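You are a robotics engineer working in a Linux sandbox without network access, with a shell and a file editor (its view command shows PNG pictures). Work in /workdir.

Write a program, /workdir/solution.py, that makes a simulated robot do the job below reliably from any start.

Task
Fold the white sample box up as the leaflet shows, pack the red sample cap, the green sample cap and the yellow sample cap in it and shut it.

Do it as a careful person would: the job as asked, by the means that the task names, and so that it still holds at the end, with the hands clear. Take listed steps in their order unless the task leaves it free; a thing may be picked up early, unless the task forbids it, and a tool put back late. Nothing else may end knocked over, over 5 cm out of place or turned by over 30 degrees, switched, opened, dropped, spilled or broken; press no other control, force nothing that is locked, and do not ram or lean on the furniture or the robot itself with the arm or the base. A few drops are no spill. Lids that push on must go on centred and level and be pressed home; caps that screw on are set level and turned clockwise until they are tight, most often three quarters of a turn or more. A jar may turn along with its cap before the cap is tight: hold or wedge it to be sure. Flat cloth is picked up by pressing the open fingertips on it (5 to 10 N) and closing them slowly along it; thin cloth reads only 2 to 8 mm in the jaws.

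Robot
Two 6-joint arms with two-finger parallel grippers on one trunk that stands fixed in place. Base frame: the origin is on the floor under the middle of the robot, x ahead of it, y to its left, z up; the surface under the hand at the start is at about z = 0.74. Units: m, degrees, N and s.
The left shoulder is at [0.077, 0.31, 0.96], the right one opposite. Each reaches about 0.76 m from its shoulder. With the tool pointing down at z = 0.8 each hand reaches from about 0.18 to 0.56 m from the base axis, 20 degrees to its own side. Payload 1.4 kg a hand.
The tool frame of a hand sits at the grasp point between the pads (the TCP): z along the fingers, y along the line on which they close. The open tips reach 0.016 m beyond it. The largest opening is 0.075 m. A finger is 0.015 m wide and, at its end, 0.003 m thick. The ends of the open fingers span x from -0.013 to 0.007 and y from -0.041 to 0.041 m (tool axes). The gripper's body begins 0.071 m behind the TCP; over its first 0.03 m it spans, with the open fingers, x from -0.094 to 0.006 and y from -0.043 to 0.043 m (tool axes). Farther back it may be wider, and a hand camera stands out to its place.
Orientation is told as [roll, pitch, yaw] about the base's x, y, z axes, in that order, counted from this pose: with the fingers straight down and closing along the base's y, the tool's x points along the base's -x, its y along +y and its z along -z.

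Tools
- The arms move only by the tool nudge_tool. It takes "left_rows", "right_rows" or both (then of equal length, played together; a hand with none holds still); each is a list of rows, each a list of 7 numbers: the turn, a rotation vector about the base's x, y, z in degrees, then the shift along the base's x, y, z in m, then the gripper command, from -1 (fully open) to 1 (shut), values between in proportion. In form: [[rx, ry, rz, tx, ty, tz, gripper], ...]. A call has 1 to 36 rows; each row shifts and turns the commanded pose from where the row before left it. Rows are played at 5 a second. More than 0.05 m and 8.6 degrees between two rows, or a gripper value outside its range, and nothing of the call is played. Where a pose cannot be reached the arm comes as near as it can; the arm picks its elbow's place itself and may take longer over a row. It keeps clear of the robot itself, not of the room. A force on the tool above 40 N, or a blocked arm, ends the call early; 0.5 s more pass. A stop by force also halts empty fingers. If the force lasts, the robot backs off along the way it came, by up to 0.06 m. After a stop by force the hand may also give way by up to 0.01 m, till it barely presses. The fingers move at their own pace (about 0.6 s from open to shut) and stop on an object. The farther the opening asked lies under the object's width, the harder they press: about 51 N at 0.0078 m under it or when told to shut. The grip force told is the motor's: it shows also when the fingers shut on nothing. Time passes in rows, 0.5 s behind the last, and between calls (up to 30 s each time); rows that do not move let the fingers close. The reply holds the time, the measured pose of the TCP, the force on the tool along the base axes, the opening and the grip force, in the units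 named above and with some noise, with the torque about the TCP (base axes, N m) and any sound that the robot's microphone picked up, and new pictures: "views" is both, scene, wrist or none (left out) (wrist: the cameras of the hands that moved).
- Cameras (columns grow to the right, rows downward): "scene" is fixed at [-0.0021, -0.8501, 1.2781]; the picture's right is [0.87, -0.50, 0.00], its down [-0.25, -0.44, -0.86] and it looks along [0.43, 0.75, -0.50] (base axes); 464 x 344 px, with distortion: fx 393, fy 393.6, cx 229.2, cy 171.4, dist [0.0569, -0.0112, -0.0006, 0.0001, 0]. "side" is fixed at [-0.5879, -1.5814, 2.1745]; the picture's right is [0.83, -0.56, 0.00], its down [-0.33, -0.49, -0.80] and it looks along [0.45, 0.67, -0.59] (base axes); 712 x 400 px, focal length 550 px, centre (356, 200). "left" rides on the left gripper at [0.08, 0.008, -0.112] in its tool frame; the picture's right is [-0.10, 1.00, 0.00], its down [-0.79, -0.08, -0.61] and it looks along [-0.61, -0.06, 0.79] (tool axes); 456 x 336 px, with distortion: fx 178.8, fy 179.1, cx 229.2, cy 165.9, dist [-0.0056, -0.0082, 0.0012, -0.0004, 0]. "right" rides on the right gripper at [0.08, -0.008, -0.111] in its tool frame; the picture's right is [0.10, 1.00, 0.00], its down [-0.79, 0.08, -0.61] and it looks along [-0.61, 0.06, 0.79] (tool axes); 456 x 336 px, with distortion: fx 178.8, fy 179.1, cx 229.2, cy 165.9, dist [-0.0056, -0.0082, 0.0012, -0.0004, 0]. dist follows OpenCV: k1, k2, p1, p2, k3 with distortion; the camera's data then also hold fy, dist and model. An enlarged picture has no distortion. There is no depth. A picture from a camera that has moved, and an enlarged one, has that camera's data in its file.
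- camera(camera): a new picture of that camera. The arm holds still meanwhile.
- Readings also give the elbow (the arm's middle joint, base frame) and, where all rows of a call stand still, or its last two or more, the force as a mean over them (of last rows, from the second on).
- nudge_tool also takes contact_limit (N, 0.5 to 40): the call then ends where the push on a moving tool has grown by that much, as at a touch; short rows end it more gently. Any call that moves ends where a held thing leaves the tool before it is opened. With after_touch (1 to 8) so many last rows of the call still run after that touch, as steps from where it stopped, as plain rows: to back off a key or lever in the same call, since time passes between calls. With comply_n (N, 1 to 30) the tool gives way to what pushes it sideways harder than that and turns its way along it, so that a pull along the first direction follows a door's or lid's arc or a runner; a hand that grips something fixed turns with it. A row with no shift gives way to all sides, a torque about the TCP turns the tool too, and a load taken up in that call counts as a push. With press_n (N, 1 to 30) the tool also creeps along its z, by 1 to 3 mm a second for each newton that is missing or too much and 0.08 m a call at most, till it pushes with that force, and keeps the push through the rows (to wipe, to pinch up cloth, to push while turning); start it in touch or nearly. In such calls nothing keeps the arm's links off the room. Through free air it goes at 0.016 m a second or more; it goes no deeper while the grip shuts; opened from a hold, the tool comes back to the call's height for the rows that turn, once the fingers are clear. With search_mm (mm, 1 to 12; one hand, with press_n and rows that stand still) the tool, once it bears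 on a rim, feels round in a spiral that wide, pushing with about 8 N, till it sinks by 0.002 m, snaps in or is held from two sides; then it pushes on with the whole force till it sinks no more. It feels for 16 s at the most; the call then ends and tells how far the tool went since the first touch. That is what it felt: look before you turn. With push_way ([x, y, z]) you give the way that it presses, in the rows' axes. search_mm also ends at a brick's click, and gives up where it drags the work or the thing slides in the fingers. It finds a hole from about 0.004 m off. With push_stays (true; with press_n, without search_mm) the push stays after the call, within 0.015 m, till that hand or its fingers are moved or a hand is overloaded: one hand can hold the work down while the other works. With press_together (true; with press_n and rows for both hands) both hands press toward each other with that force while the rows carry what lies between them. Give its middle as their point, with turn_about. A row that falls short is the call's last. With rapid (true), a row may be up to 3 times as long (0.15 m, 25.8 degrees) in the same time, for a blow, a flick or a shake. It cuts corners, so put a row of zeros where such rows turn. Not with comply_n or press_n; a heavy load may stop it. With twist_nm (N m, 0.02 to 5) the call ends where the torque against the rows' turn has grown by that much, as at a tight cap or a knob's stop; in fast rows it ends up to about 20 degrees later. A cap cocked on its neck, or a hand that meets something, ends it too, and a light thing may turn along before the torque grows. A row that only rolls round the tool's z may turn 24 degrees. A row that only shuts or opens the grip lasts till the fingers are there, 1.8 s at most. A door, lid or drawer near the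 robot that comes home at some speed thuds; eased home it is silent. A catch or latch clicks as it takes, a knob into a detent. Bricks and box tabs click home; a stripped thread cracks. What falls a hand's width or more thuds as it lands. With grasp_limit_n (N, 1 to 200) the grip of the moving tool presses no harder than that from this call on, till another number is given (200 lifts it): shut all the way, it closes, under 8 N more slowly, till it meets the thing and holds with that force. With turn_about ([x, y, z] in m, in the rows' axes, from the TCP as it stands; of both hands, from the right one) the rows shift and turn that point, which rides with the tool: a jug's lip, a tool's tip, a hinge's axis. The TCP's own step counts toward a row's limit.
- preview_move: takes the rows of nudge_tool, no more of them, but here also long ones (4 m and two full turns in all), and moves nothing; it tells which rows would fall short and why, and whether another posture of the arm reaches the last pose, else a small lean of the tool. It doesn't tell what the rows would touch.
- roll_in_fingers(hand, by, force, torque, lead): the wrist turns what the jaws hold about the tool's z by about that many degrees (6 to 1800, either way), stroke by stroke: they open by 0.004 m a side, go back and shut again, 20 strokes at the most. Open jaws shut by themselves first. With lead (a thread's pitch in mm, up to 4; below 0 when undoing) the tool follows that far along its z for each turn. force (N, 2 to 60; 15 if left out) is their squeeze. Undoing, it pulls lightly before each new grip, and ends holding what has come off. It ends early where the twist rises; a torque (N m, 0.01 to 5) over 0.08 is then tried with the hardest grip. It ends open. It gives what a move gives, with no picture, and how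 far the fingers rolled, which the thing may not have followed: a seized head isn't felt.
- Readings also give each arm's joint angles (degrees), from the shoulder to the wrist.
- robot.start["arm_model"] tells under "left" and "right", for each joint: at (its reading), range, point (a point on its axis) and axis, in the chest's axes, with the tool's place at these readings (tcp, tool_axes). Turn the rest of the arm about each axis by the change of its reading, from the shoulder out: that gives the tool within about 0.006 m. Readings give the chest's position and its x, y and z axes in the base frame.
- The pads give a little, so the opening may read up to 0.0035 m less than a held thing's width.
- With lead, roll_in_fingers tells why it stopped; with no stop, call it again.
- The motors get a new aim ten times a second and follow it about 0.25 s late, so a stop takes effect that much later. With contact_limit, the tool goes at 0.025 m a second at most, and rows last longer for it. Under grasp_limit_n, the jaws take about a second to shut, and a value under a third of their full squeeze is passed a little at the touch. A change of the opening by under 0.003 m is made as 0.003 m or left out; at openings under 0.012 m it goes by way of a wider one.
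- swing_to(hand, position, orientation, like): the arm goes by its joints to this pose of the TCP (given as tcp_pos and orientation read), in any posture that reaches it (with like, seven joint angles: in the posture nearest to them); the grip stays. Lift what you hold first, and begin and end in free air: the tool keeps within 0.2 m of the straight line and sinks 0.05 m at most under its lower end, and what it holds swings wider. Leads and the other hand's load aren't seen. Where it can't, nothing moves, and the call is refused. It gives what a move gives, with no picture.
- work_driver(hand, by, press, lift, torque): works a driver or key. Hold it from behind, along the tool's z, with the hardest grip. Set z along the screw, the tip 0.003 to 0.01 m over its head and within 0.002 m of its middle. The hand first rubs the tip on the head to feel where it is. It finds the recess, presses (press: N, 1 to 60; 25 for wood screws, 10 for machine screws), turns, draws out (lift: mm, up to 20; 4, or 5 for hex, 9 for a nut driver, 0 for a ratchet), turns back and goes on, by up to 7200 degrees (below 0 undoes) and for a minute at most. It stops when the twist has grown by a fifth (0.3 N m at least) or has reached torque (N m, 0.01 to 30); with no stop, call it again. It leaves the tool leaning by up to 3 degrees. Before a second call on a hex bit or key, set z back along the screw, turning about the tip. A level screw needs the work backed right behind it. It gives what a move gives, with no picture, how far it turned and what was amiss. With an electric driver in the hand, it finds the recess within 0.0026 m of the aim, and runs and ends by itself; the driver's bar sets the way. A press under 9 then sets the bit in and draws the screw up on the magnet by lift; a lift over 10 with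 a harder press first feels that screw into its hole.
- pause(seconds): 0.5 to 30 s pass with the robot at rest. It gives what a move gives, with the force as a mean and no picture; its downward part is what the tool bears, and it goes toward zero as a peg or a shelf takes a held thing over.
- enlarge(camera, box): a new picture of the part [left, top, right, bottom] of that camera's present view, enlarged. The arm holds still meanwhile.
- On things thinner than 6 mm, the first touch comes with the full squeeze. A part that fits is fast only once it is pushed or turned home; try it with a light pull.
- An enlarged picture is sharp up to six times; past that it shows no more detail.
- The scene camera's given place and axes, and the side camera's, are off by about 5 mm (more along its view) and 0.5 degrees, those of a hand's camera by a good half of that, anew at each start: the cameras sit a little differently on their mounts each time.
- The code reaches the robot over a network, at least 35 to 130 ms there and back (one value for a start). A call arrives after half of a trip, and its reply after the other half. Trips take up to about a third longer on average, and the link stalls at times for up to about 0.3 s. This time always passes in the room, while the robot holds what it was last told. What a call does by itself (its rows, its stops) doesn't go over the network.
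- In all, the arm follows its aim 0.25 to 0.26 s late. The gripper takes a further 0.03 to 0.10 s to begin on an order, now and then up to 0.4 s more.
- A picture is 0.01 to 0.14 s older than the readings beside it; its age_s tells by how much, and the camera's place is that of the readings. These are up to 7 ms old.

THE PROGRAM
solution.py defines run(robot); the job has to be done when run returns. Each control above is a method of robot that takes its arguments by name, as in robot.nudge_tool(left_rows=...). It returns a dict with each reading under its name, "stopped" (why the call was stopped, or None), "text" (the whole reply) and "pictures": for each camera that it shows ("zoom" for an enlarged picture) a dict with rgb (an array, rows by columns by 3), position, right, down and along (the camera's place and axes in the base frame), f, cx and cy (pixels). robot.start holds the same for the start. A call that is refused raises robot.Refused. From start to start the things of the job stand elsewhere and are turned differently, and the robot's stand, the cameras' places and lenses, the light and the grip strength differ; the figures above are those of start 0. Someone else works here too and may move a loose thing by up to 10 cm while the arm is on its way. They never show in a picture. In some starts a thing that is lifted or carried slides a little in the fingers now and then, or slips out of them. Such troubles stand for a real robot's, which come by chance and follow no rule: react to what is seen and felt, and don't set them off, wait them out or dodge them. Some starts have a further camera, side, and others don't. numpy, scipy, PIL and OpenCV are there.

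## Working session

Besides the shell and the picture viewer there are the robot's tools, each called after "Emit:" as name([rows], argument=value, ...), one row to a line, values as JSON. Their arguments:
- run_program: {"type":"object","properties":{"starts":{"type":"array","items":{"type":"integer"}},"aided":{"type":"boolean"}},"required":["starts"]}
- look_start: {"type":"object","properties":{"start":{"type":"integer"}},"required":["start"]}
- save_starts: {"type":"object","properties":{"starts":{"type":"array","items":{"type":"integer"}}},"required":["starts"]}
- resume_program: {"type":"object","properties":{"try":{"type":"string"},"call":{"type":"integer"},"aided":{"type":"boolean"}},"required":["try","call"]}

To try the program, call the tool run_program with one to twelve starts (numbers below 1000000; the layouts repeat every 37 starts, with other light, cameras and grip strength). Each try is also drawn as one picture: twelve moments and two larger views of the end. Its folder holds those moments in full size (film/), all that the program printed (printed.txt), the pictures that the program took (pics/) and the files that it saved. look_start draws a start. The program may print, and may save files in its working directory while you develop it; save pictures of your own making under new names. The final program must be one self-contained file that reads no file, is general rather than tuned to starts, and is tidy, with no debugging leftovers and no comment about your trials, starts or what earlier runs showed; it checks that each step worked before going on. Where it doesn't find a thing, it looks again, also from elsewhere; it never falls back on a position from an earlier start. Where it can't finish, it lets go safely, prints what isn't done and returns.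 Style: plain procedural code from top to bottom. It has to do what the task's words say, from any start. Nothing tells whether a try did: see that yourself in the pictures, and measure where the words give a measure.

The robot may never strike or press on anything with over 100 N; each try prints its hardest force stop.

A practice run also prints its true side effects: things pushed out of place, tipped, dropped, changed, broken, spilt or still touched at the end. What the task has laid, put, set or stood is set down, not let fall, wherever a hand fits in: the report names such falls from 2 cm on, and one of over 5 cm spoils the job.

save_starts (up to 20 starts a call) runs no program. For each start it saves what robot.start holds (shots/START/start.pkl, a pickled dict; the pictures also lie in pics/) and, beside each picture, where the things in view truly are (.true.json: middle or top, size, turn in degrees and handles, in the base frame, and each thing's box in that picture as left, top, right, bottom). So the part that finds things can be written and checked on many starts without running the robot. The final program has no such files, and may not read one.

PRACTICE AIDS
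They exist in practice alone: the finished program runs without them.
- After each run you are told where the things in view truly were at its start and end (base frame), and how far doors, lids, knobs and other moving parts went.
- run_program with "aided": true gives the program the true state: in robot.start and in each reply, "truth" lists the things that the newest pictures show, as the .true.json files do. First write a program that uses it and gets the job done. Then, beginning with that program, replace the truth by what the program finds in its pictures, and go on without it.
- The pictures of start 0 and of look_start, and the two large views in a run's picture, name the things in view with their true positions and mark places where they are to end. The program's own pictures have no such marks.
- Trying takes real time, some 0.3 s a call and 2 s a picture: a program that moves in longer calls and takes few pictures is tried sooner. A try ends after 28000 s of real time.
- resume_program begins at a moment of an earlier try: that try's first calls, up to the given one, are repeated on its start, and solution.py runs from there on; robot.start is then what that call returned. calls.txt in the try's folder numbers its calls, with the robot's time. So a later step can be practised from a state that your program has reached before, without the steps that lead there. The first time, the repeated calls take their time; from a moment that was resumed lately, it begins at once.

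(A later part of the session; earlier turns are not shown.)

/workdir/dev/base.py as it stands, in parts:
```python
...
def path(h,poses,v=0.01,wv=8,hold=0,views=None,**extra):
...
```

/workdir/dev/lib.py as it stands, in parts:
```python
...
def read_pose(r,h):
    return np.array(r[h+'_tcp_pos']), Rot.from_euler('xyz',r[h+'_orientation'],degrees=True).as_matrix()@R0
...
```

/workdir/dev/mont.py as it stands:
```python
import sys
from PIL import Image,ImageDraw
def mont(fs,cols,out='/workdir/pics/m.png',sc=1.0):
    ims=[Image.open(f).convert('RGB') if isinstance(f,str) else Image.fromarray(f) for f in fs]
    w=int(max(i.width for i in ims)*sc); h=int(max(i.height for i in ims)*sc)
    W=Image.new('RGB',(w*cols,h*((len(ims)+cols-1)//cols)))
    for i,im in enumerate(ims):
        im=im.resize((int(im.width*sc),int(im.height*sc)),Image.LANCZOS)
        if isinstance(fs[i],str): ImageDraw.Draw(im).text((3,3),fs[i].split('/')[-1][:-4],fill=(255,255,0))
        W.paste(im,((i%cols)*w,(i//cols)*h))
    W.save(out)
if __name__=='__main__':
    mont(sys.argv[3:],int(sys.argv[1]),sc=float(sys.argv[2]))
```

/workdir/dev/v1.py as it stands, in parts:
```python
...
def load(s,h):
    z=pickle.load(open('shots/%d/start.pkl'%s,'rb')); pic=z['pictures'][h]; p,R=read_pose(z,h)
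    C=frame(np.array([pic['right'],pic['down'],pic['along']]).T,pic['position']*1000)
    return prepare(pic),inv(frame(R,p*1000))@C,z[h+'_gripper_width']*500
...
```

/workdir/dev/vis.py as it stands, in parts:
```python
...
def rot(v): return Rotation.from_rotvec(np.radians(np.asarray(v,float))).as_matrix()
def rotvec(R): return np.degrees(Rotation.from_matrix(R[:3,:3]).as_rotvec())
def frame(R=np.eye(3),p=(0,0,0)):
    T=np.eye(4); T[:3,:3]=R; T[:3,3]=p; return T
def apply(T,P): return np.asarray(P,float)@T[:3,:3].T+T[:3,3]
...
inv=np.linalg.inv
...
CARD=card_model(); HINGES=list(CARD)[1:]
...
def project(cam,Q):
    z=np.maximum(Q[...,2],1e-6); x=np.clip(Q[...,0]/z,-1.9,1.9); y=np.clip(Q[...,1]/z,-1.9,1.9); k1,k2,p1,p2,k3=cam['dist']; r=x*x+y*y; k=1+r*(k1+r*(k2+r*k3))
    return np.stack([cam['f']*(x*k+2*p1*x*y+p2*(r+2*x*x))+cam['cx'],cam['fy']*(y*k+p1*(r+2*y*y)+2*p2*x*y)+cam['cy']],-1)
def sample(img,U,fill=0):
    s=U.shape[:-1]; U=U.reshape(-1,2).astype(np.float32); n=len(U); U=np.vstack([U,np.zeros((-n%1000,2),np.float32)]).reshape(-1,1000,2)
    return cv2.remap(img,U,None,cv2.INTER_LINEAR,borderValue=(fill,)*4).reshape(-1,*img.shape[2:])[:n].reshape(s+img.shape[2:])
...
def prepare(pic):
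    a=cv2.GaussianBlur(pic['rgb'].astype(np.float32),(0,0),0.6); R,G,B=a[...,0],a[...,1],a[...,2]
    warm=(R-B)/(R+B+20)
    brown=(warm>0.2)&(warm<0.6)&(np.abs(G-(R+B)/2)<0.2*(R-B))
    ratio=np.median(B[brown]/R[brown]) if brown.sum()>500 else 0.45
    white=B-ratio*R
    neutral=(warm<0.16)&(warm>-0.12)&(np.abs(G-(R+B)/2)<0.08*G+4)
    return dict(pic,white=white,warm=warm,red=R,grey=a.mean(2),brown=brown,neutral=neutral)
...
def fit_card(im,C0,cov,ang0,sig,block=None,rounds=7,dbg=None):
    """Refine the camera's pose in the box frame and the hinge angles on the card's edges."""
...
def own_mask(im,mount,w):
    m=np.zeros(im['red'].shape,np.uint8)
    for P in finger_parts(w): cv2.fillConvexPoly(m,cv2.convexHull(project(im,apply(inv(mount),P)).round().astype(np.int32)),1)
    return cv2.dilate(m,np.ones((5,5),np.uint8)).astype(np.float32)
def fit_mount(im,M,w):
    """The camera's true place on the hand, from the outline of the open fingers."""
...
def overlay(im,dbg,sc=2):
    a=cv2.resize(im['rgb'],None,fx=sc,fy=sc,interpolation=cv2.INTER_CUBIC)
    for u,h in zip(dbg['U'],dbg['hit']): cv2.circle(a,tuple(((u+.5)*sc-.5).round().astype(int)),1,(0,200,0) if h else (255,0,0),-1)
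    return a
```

Emit:
run_program(starts=[2,7,11], aided=true)

```text
start 2: the program ran to its end; ended at 71 s after 27 calls; force stops 0; side effects: none; picture: runs/072_start2/film.png
truly, at the start (base frame, m): white sample box middle [0.409, -0.18, 0.741], turned 172.0 degrees; red sample cap middle [0.278, 0.177, 0.753], turned 145.0 degrees; white sample box inside top [0.409, -0.182, 0.743], turned 172.0 degrees; green sample cap middle [0.496, 0.147, 0.753], turned 28.0 degrees; yellow sample cap middle [0.381, 0.129, 0.753], turned 1.0 degrees; white sample box right side middle [0.298, -0.164, 0.741], turned to 0.0 degrees (shut 90.0, open 0.0); white sample box right front ear middle [0.315, -0.048, 0.741], turned to -0.0 degrees (shut 90.0, open 0.0); white sample box front wall middle [0.426, -0.064, 0.741], turned to -0.0 degrees (shut 90.0, open 0.0); white sample box right back ear middle [0.282, -0.28, 0.741], turned to 0.0 degrees (shut 90.0, open 0.0); purple paste jar middle [0.235, 0.345, 0.759], turned -90.0 degrees; white sample box inner wall middle [0.434, -0.007, 0.741], turned to 0.0 degrees (shut 90.0, open 0.0); white sample box wall top middle [0.43, -0.035, 0.741], turned to -0.0 degrees (shut 90.0, open 0.0); white sample box back wall middle [0.393, -0.296, 0.741], turned to -0.0 degrees (shut 90.0, open 0.0); white sample box left side middle [0.52, -0.196, 0.741], turned to 0.0 degrees (shut 90.0, open 0.0); teal box middle [0.42, 0.43, 0.767], turned -90.0 degrees; white sample box left front ear middle [0.537, -0.08, 0.741], turned to -0.0 degrees (shut 90.0, open 0.0)
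truly, at the end (base frame, m): white sample box middle [0.409, -0.18, 0.741], turned 172.0 degrees; red sample cap middle [0.278, 0.177, 0.753], turned 145.0 degrees; white sample box inside top [0.409, -0.182, 0.743], turned 172.0 degrees; green sample cap middle [0.496, 0.147, 0.753], turned 28.0 degrees; yellow sample cap middle [0.381, 0.129, 0.753], turned 1.0 degrees; white sample box front wall middle [0.426, -0.064, 0.741], turned to -0.0 degrees (shut 90.0, open 0.0); white sample box wall top middle [0.43, -0.035, 0.741], turned to -0.0 degrees (shut 90.0, open 0.0); white sample box inner wall middle [0.434, -0.007, 0.741], turned to 0.0 degrees (shut 90.0, open 0.0); white sample box right front ear middle [0.315, -0.048, 0.741], turned to -0.0 degrees (shut 90.0, open 0.0); white sample box right side middle [0.298, -0.164, 0.741], turned to 0.0 degrees (shut 90.0, open 0.0); white sample box left front ear middle [0.537, -0.08, 0.741], turned to -0.0 degrees (shut 90.0, open 0.0); white sample box left side middle [0.52, -0.196, 0.741], turned to 0.0 degrees (shut 90.0, open 0.0); white sample box right lid wing middle [0.275, -0.396, 0.741], turned to 0.0 degrees (shut 90.0, open 0.0); white sample box back wall middle [0.393, -0.296, 0.741], turned to -0.0 degrees (shut 90.0, open 0.0); white sample box lid middle [0.377, -0.407, 0.741], turned to 0.0 degrees (shut 90.0, open 0.0); white sample box right back ear middle [0.282, -0.28, 0.741], turned to 0.0 degrees (shut 90.0, open 0.0)
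truly, parts that move: white sample box right side turns from 90 (shut) to 0 (open) degrees: 0 at the start, 0 to 0 on the way, 0 at the end; white sample box right front ear turns from 90 (shut) to 0 (open) degrees: -0 at the start, -0 to -0 on the way, -0 at the end; white sample box front wall turns from 90 (shut) to 0 (open) degrees: -0 at the start, -0 to -0 on the way, -0 at the end; white sample box right back ear turns from 90 (shut) to 0 (open) degrees: 0 at the start, 0 to 0 on the way, 0 at the end; white sample box inner wall turns from 90 (shut) to 0 (open) degrees: 0 at the start, 0 to 0 on the way, 0 at the end; white sample box wall top turns from 90 (shut) to 0 (open) degrees: -0 at the start, -0 to -0 on the way, -0 at the end; white sample box back wall turns from 90 (shut) to 0 (open) degrees: -0 at the start, -0 to -0 on the way, -0 at the end; white sample box left side turns from 90 (shut) to 0 (open) degrees: 0 at the start, 0 to 0 on the way, 0 at the end

start 7: the program ran to its end; ended at 70 s after 27 calls; force stops 0; side effects: none; picture: runs/072_start7/film.png
truly, at the start (base frame, m): white sample box middle [0.467, -0.203, 0.741], turned 168.0 degrees; red sample cap middle [0.47, 0.183, 0.753], turned -80.0 degrees; white sample box inside top [0.467, -0.204, 0.743], turned 168.0 degrees; green sample cap middle [0.382, 0.127, 0.753], turned 101.0 degrees; yellow sample cap middle [0.646, 0.131, 0.753], turned 166.0 degrees; white sample box right side middle [0.358, -0.179, 0.741], turned to 0.0 degrees (shut 90.0, open 0.0); white sample box right front ear middle [0.382, -0.064, 0.741], turned to -0.0 degrees (shut 90.0, open 0.0); white sample box right back ear middle [0.334, -0.294, 0.741], turned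 to 0.0 degrees (shut 90.0, open 0.0); white sample box front wall middle [0.492, -0.088, 0.741], turned to -0.0 degrees (shut 90.0, open 0.0); purple paste jar middle [0.335, 0.295, 0.759], turned -90.0 degrees; white sample box wall top middle [0.498, -0.06, 0.741], turned to -0.0 degrees (shut 90.0, open 0.0); white sample box inner wall middle [0.504, -0.032, 0.741], turned to 0.0 degrees (shut 90.0, open 0.0); white sample box back wall middle [0.443, -0.317, 0.741], turned to -0.0 degrees (shut 90.0, open 0.0); white sample box right lid wing middle [0.32, -0.409, 0.741], turned to 0.0 degrees (shut 90.0, open 0.0); white sample box left side middle [0.577, -0.226, 0.741], turned to 0.0 degrees (shut 90.0, open 0.0); white sample box left front ear middle [0.601, -0.111, 0.741], turned to -0.0 degrees (shut 90.0, open 0.0)
truly, at the end (base frame, m): white sample box middle [0.467, -0.203, 0.741], turned 168.0 degrees; red sample cap middle [0.47, 0.183, 0.753], turned -80.0 degrees; white sample box inside top [0.467, -0.204, 0.743], turned 168.0 degrees; green sample cap middle [0.333, 0.081, 0.753], turned 101.0 degrees; yellow sample cap middle [0.646, 0.131, 0.753], turned 166.0 degrees; white sample box right front ear middle [0.382, -0.064, 0.741], turned to -0.0 degrees (shut 90.0, open 0.0); white sample box front wall middle [0.492, -0.088, 0.741], turned to -0.0 degrees (shut 90.0, open 0.0); white sample box wall top middle [0.498, -0.06, 0.741], turned to -0.0 degrees (shut 90.0, open 0.0); white sample box inner wall middle [0.504, -0.032, 0.741], turned to 0.0 degrees (shut 90.0, open 0.0); white sample box right side middle [0.358, -0.179, 0.741], turned to 0.0 degrees (shut 90.0, open 0.0); white sample box left front ear middle [0.601, -0.111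, 0.741], turned to -0.0 degrees (shut 90.0, open 0.0); white sample box right lid wing middle [0.32, -0.409, 0.741], turned to 0.0 degrees (shut 90.0, open 0.0); white sample box right back ear middle [0.334, -0.294, 0.741], turned to 0.0 degrees (shut 90.0, open 0.0); white sample box left side middle [0.577, -0.226, 0.741], turned to 0.0 degrees (shut 90.0, open 0.0); white sample box back wall middle [0.443, -0.317, 0.741], turned to -0.0 degrees (shut 90.0, open 0.0); white sample box lid middle [0.42, -0.427, 0.741], turned to 0.0 degrees (shut 90.0, open 0.0)
truly, parts that move: white sample box right side turns from 90 (shut) to 0 (open) degrees: 0 at the start, 0 to 0 on the way, 0 at the end; white sample box right front ear turns from 90 (shut) to 0 (open) degrees: -0 at the start, -0 to -0 on the way, -0 at the end; white sample box right back ear turns from 90 (shut) to 0 (open) degrees: 0 at the start, 0 to 0 on the way, 0 at the end; white sample box front wall turns from 90 (shut) to 0 (open) degrees: -0 at the start, -0 to -0 on the way, -0 at the end; white sample box wall top turns from 90 (shut) to 0 (open) degrees: -0 at the start, -0 to -0 on the way, -0 at the end; white sample box inner wall turns from 90 (shut) to 0 (open) degrees: 0 at the start, 0 to 0 on the way, 0 at the end; white sample box back wall turns from 90 (shut) to 0 (open) degrees: -0 at the start, -0 to -0 on the way, -0 at the end; white sample box right lid wing turns from 90 (shut) to 0 (open) degrees: 0 at the start, 0 to 0 on the way, 0 at the end

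start 11: the program ran to its end; ended at 68 s after 27 calls; force stops 0; side effects: none; picture: runs/072_start11/film.png
truly, at the start (base frame, m): white sample box middle [0.484, -0.158, 0.741], turned -157.0 degrees; red sample cap middle [0.483, 0.157, 0.753], turned -175.0 degrees; white sample box inside top [0.485, -0.159, 0.743], turned -157.0 degrees; green sample cap middle [0.437, 0.251, 0.753], turned -176.0 degrees; yellow sample cap middle [0.593, 0.143, 0.753], turned 74.0 degrees; white paste jar middle [0.385, 0.515, 0.759], turned -90.0 degrees; purple paste jar middle [0.385, 0.345, 0.759], turned -90.0 degrees; white sample box right front ear middle [0.335, -0.094, 0.741], turned to -0.0 degrees (shut 90.0, open 0.0); white sample box inner wall middle [0.415, 0.003, 0.741], turned to 0.0 degrees (shut 90.0, open 0.0); white sample box wall top middle [0.426, -0.023, 0.741], turned to -0.0 degrees (shut 90.0, open 0.0); white sample box right side middle [0.381, -0.202, 0.741], turned to 0.0 degrees (shut 90.0, open 0.0); white sample box front wall middle [0.438, -0.05, 0.741], turned to -0.0 degrees (shut 90.0, open 0.0); teal box middle [0.57, 0.43, 0.767], turned -90.0 degrees; white sample box right back ear middle [0.428, -0.309, 0.741], turned to 0.0 degrees (shut 90.0, open 0.0); white sample box left front ear middle [0.54, -0.005, 0.741], turned to -0.0 degrees (shut 90.0, open 0.0); white sample box left side middle [0.587, -0.113, 0.741], turned to 0.0 degrees (shut 90.0, open 0.0)
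truly, at the end (base frame, m): white sample box middle [0.484, -0.158, 0.741], turned -157.0 degrees; red sample cap middle [0.483, 0.157, 0.753], turned -175.0 degrees; white sample box inside top [0.485, -0.159, 0.743], turned -157.0 degrees; green sample cap middle [0.437, 0.251, 0.753], turned -176.0 degrees; yellow sample cap middle [0.593, 0.143, 0.753], turned 74.0 degrees; white sample box front wall middle [0.438, -0.05, 0.741], turned to -0.0 degrees (shut 90.0, open 0.0); white sample box wall top middle [0.426, -0.023, 0.741], turned to -0.0 degrees (shut 90.0, open 0.0); white sample box right front ear middle [0.335, -0.094, 0.741], turned to -0.0 degrees (shut 90.0, open 0.0); white sample box inner wall middle [0.415, 0.003, 0.741], turned to 0.0 degrees (shut 90.0, open 0.0); white sample box right side middle [0.381, -0.202, 0.741], turned to 0.0 degrees (shut 90.0, open 0.0); white sample box left front ear middle [0.54, -0.005, 0.741], turned to -0.0 degrees (shut 90.0, open 0.0); white sample box left side middle [0.587, -0.113, 0.741], turned to 0.0 degrees (shut 90.0, open 0.0); white sample box back wall middle [0.531, -0.265, 0.741], turned to -0.0 degrees (shut 90.0, open 0.0); white sample box right back ear middle [0.428, -0.309, 0.741], turned to 0.0 degrees (shut 90.0, open 0.0); white sample box left back ear middle [0.633, -0.22, 0.741], turned to 0.0 degrees (shut 90.0, open 0.0); white sample box right lid wing middle [0.483, -0.412, 0.741], turned to 0.0 degrees (shut 90.0, open 0.0)
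truly, parts that move: white sample box right front ear turns from 90 (shut) to 0 (open) degrees: -0 at the start, -0 to -0 on the way, -0 at the end; white sample box inner wall turns from 90 (shut) to 0 (open) degrees: 0 at the start, 0 to 0 on the way, 0 at the end; white sample box wall top turns from 90 (shut) to 0 (open) degrees: -0 at the start, -0 to -0 on the way, -0 at the end; white sample box right side turns from 90 (shut) to 0 (open) degrees: 0 at the start, 0 to 0 on the way, 0 at the end; white sample box front wall turns from 90 (shut) to 0 (open) degrees: -0 at the start, -0 to -0 on the way, -0 at the end; white sample box right back ear turns from 90 (shut) to 0 (open) degrees: 0 at the start, 0 to 0 on the way, 0 at the end; white sample box left front ear turns from 90 (shut) to 0 (open) degrees: -0 at the start, -0 to -0 on the way, -0 at the end; white sample box left side turns from 90 (shut) to 0 (open) degrees: 0 at the start, 0 to 0 on the way, 0 at the end
```

```bash
cd /workdir; cat > dev/v2.py <<'EOF'
import sys,pickle,time; sys.path.insert(0,'dev')
from vis import *
from lib import read_pose
from mont import mont
FLAT={n:0. for n in HINGES}
def campose(pic):
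    U,_,V=np.linalg.svd(np.array([pic['right'],pic['down'],pic['along']]).T); return frame(U@V,np.array(pic['position'])*1000)
def hand(r,h): p,R=read_pose(r,h); return frame(R,p*1000)
for s in (2,7,11):
    b,arm,D=pickle.load(open('runs/072_start%d/data.pkl'%s,'rb')); Bx=frame(rot([0,0,b['yaw']]),[b['centre'][0]*1000,b['centre'][1]*1000,740]); M={}; out=[]; ims=[]
    for h,r,pic in D:
        im=prepare(pic); w=r[h+'_gripper_width']*1000; T=hand(r,h)
        if h not in M: M[h],q=fit_mount(im,inv(T)@campose(pic),w); print(h,'mount',M[h][:3,3].round(1),q)
        m2,q=fit_mount(im,M[h],w)
        C0=inv(Bx)@T@M[h]; dbg={}; t0=time.time()
        f=fit_card(im,C0,np.diag([8,8,8,2.5,2.5,2.5])**2.,FLAT,{},own_mask(im,M[h],w),rounds=10,dbg=dbg)
        if f is None: print('none'); continue
        Tt=Bx@f['C']@inv(M[h]); out.append((h,r,Tt,f)); ims.append(overlay(im,dbg,1))
        if s==2 or f['share']<0.8: print(h[0],f['hits'],round(f['share'],2),dbg['it'],'dp',(Tt-T)[:3,3].round(1),'dw',rotvec(Tt@inv(T)).round(1),'sd',np.sqrt(np.diag(f['cov']))[[0,2,3]].round(2),'dm',(m2-M[h])[:3,3].round(1),'%.2fs'%(time.time()-t0))
    pickle.dump((Bx,arm,out),open('dev/fit%d.pkl'%s,'wb'))
    if s==2: mont(ims[:16],4)
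EOF
python3 dev/v2.py
```

```text
left mount [  79.1    7.9 -108.8] 0.9642857142857143
l 191 0.98 3 dp [-4.3 -3.1  0.6] dw [-1.1  0.1  4.8] sd [2.66 2.95 0.28] dm [-0.  -0.   0.1] 0.03s
right mount [  77.9   -3.9 -106.7] 1.0
r 303 0.98 3 dp [-2.6  2.9 -1.9] dw [0.8 0.1 0.4] sd [1.43 1.15 0.17] dm [-0.   0.   0.1] 0.03s
r 111 0.9 3 dp [ 0.1 -2.3  1.6] dw [0.1 0.  0.3] sd [1.81 3.   0.53] dm [ 0.2  0.  -0.4] 0.02s
r 118 0.91 3 dp [ 0.4  0.8 -1.7] dw [0.8 0.1 1.2] sd [1.69 2.04 0.33] dm [ 0.3 -0.  -0.7] 0.02s
r 135 0.88 3 dp [-0.  -0.2 -0.3] dw [ 0.9 -0.3  0.7] sd [0.83 2.27 0.38] dm [ 0.4 -0.  -0.8] 0.02s
r 103 0.9 3 dp [-1.9 -4.1 -6.1] dw [0.1 0.6 0.9] sd [1.53 1.46 0.71] dm [ 0.3  0.  -0.6] 0.02s
r 135 0.91 4 dp [0.8 1.4 2.3] dw [ 1.1 -1.1  0.6] sd [0.85 1.38 0.19] dm [ 0.3  0.  -0.7] 0.03s
r 70 0.97 4 dp [2.7 0.7 0.9] dw [ 0.8 -0.8  0.1] sd [4.76 2.66 0.73] dm [ 0.3  0.  -0.8] 0.03s
r 121 0.92 4 dp [ 1.7 -2.  -0.6] dw [ 1.  -0.6  0.4] sd [1.4  0.85 0.18] dm [ 0.3  0.  -0.6] 0.03s
r 148 0.96 4 dp [1.  2.8 0.6] dw [ 1.2 -1.1  0.3] sd [1.65 0.72 0.15] dm [ 0.3 -0.  -0.7] 0.03s
r 182 0.95 4 dp [ 2.  -0.4  1.7] dw [ 0.9 -2.1 -0.5] sd [2.29 1.13 0.18] dm [ 0.4 -0.  -0.8] 0.03s
r 143 0.93 4 dp [1.  0.2 0.4] dw [ 1.2 -0.8  0.6] sd [2.02 0.97 0.26] dm [ 0.3 -0.  -0.7] 0.03s
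r 166 0.95 4 dp [ 0.   0.7 -2.9] dw [ 1.3 -0.1  0.6] sd [2.71 1.77 0.24] dm [ 0.4 -0.  -0.8] 0.03s
r 109 0.89 3 dp [-0.1 -2.1  1.4] dw [-0.1  0.2  0.6] sd [1.81 2.98 0.52] dm [ 0.2  0.  -0.5] 0.02s
r 123 0.91 3 dp [-0.  -1.  -3.8] dw [0.3 0.1 0.9] sd [2.79 1.94 0.42] dm [ 0.3  0.  -0.8] 0.03s
r 107 0.88 3 dp [-0.8 -1.   0.8] dw [0.  0.4 0.6] sd [1.79 3.22 0.56] dm [ 0.5 -0.1 -1.2] 0.02s
l 189 0.85 4 dp [-2.2  2.3 -2.1] dw [-1.6  2.4  3.6] sd [0.57 0.92 0.11] dm [ 0.3  0.  -0.2] 0.03s
l 87 0.93 3 dp [-4.8  2.3  0.6] dw [-2.3  0.4  3. ] sd [3.44 1.57 0.74] dm [ 0.2 -0.  -0.3] 0.02s
l 130 0.87 3 dp [ 0.8  2.6 -1.6] dw [-0.8  1.5  4.2] sd [0.78 2.23 0.32] dm [ 0.2 -0.  -0.1] 0.02s
l 125 0.88 3 dp [-2.7 -2.8 -0.4] dw [-1.6  1.6  4.2] sd [1.13 1.78 0.26] dm [ 0.1 -0.1  0. ] 0.02s
l 186 0.86 3 dp [-2.2 -1.1  1. ] dw [-1.8  3.4  2.5] sd [1.15 1.57 0.17] dm [ 0.2 -0.  -0.2] 0.03s
l 188 0.86 4 dp [-1.9  3.6  1.4] dw [-1.5  4.   1.6] sd [0.69 1.17 0.15] dm [ 0.2  0.1 -0. ] 0.03s
l 128 0.86 3 dp [-1.3  1.2 -3.5] dw [-2.2  1.4  4.3] sd [0.92 1.26 0.19] dm [ 0.3  0.  -0.4] 0.02s
l 138 0.84 4 dp [-0.5  5.3 -2.5] dw [-1.2  2.6  3.7] sd [0.91 0.97 0.1 ] dm [ 0.3  0.  -0.2] 0.03s
l 127 0.91 3 dp [-3.4  2.2  3.5] dw [-0.1  2.   3.8] sd [2.93 1.98 0.54] dm [ 0.4  0.1 -0.8] 0.02s
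l 150 0.96 4 dp [-0.9 -0.8 -3.9] dw [-1.3  0.7  4.9] sd [2.69 2.19 0.3 ] dm [ 0.4  0.  -0.6] 0.03s
l 182 0.84 4 dp [-1.6  2.6 -2.4] dw [-1.5  2.4  3.8] sd [0.56 0.99 0.11] dm [ 0.3  0.  -0.1] 0.03s
left mount [  83.1    8.9 -114.1] 0.9464285714285714
right mount [  79.8   -7.3 -115.5] 0.9821428571428571
left mount [  77.4    7.5 -110.1] 0.7142857142857143
right mount [  81.7   -7.3 -113.7] 1.0
l 247 0.79 4 dp [-1.2 -3.4 -1.3] dw [ 0.5 -1.9  1.1] sd [0.63 0.81 0.09] dm [-0.  -0.1  0.6] 0.03s
```

View /workdir/pics/m.png

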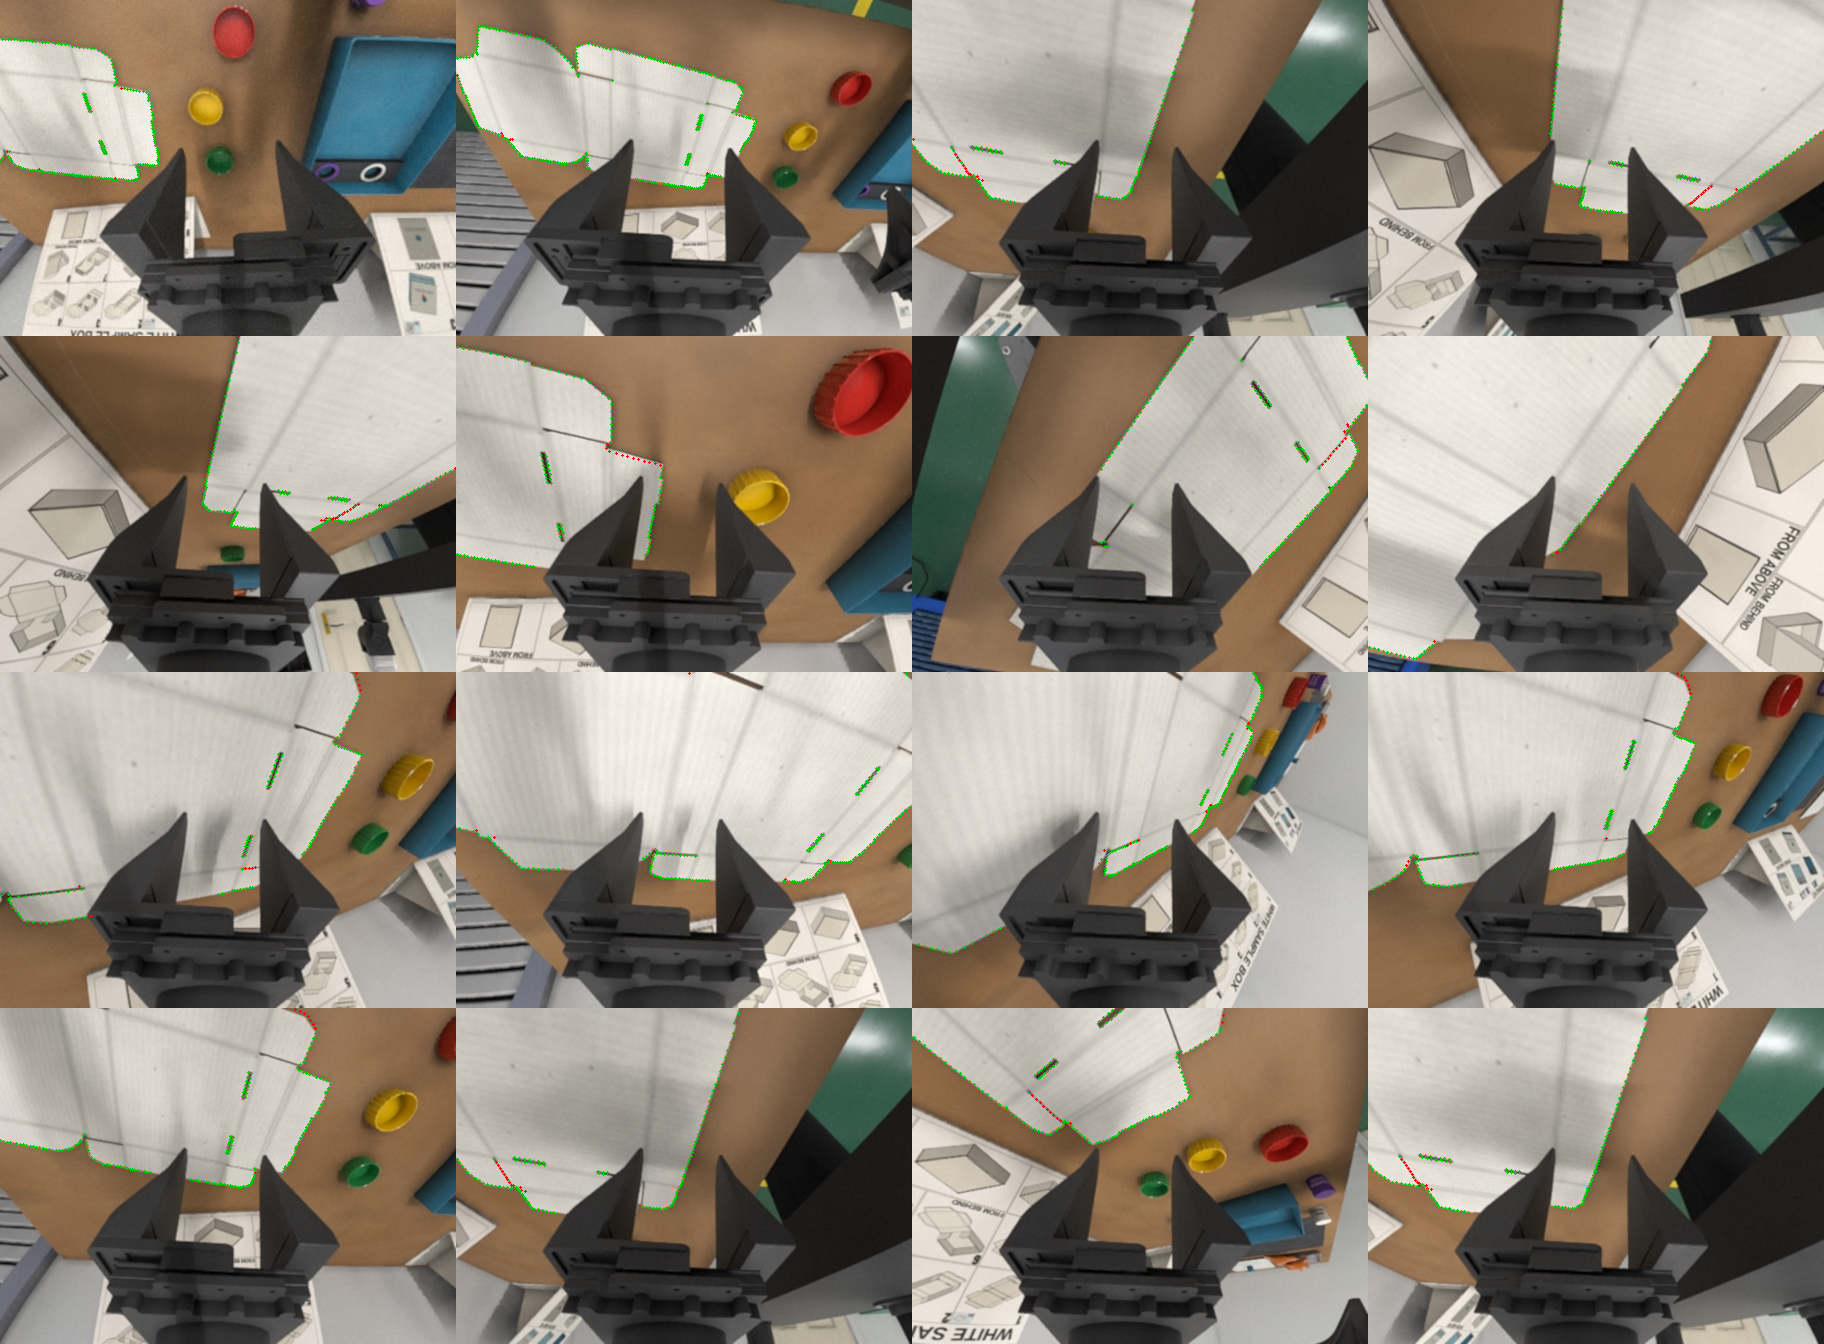

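```bash
cd /workdir; cat > dev/v3.py <<'EOF'
import sys,pickle,time; sys.path.insert(0,'dev')
from vis import *
from lib import read_pose
FLAT={n:0. for n in HINGES}
def campose(pic):
    U,_,V=np.linalg.svd(np.array([pic['right'],pic['down'],pic['along']]).T); return frame(U@V,np.array(pic['position'])*1000)
def hand(r,h): p,R=read_pose(r,h); return frame(R,p*1000)
import collections
acc=collections.defaultdict(list); tops=[]
for s in (2,7,11):
    b,arm,D=pickle.load(open('runs/072_start%d/data.pkl'%s,'rb')); Bx,arm,out=pickle.load(open('dev/fit%d.pkl'%s,'rb')); M={}
    for (h,r,pic),(_,_,Tt,f) in zip(D,out):
        im=prepare(pic); w=r[h+'_gripper_width']*1000; T=hand(r,h)
        if h not in M: M[h],q=fit_mount(im,inv(T)@campose(pic),w)
        xs,ys=np.meshgrid(np.arange(-150,150,.5),np.arange(-210,370,.5)); P=np.stack([xs,ys,0*xs+3],-1); Q=apply(inv(f['C']),P); U=project(im,Q)
        ok=(sample(own_mask(im,M[h],w),U,1)<.01)&(Q[...,2]>20)&(np.abs(Q[...,:2]).max(-1)<1.6*Q[...,2]); d=np.linalg.norm(Q,axis=-1); wt=ok*(f['C'][2,3]/d)**4/d**4*(f['hits']>120)
        v=sample(im['white'],U); v=v/np.percentile(v[ok],90); tops.append((v*wt,wt))
A=sum(t[0] for t in tops)/(sum(t[1] for t in tops)+1e-30); np.save('dev/top.npy',A)
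a=np.dstack([np.clip(A*240,0,255).astype(np.uint8)]*3); a=cv2.resize(a,None,fx=1.5,fy=1.5,interpolation=cv2.INTER_CUBIC)
for n,p in CARD.items():
    for q in p['samples']: cv2.circle(a,(int((q[0]+150)*3+.5),int((q[1]+210)*3+.5)),1,(0,0,255) if q[4]!=1 else (255,100,0),-1)
cv2.imwrite('pics/m.png',np.rot90(a))
from scipy.ndimage import map_coordinates
def edge(p,n):
    t=np.arange(-5,5.01,.25); v=map_coordinates(A,[(p[1]+t*n[1]+210)*2,(p[0]+t*n[0]+150)*2],order=1); g=v[:-4]-v[4:]; return t[2:-2][g.argmax()] if g.max()>.08 else np.nan
for n,p in CARD.items():
    S=p['samples']; S=S[S[:,4]!=1]; k=np.r_[0,np.nonzero(np.abs(np.diff(S[:,2:4],axis=0)).sum(1)>1e-3)[0]+1,len(S)]
    print(n,' | '.join('%s %s'%(S[a:b,2:4][0].round(1),np.round([edge(q[:2],q[2:4]) for q in S[a:b][np.unique(np.linspace(0,b-a-1,4).astype(int))]],1)) for a,b in zip(k,k[1:]) if b>a))
EOF
python3 dev/v3.py
```

```text
base [ 0. -1.] [0.2 0.  0.  0.2] | [0. 1.] [0.2 0.2 0.2 0.2] | [ 0. -1.] [0.2 0.2 0.2 0.2] | [0. 1.] [0.2 0.2 0.2 0.2]
front [1. 0.] [-1.  0.  0.  0.] | [-1.  0.] [nan nan nan nan]
top [1. 0.] [1.] | [-1.  0.] [1.]
inner [ 1. -0.] [1.  2.2 1.8 1.2] | [-0. -1.] [0.5 0.  0.  0. ] | [-1. -0.] [0.  0.8 1.2 2. ]
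back [ 1. -0.] [1.  1.  0.5 1. ] | [-1. -0.] [-0.5  0.   0.5  0. ]
lid 
flap [1.  0.2] [ 1.2 -0.5  0.2 -0.2] | [0. 1.] [-0.5  0.   0.5  2. ] | [-1.   0.2] [0.5 1.  0.2 0. ]
side+ [1. 0.] [0. 0. 0. 0.]
fear+ [1. 0.] [ 0.  -0.5 -0.5  0. ] | [ 0.9 -0.5] [-0.8 -0.5 -0.2  0. ] | [-0. -1.] [0. 0. 0. 0.] | [-1.  0.] [ 0.5 -1.5 -1.5  0.5]
bear+ [ 1. -0.] [-0.5 -0.5 -0.5  0. ] | [0.9 0.5] [-1.  -0.8 -0.5  0.2] | [0. 1.] [0. 0. 0. 0.] | [-1. -0.] [-1.5 -1.5 -1.5 -1.5]
wing+ [0.4 0.9] [-0.5  0.2  0.  -0.2] | [1. 0.] [0. 0. 0. 0.] | [ 0.9 -0.4] [ 0.   0.  -0.5 -1. ] | [ 0.7 -0.7] [-1.   0.   0.5  0.2] | [ 0.5 -0.9] [ 1.2  1.5  1.2 -0.5]
side- [-1. -0.] [0. 0. 0. 0.]
fear- [-1. -0.] [-0.5 -1.  -0.5 -0.5] | [-0.9 -0.5] [-0.8  0.   0.  -0.2] | [ 0. -1.] [0. 0. 0. 0.] | [ 1. -0.] [-0.5  nan  nan -1.5]
bear- [-1.  0.] [-0.5  0.   0.   0. ] | [-0.9  0.5] [-0.8 -0.5 -0.2  0.2] | [-0.  1.] [0.  0.  0.5 0. ] | [1. 0.] [-0.5 -0.5 -0.5 -0.5]
wing- [-0.4  0.9] [0.  0.  0.2 0.2] | [-1. -0.] [-0.5 -0.5  0.5  0.5] | [-0.9 -0.4] [-0.2 -0.2 -0.5 -1.5] | [-0.7 -0.7] [-1.2 -0.8  0.   0. ] | [-0.5 -0.9] [-0.5  1.2  1.2 -0.8]
```

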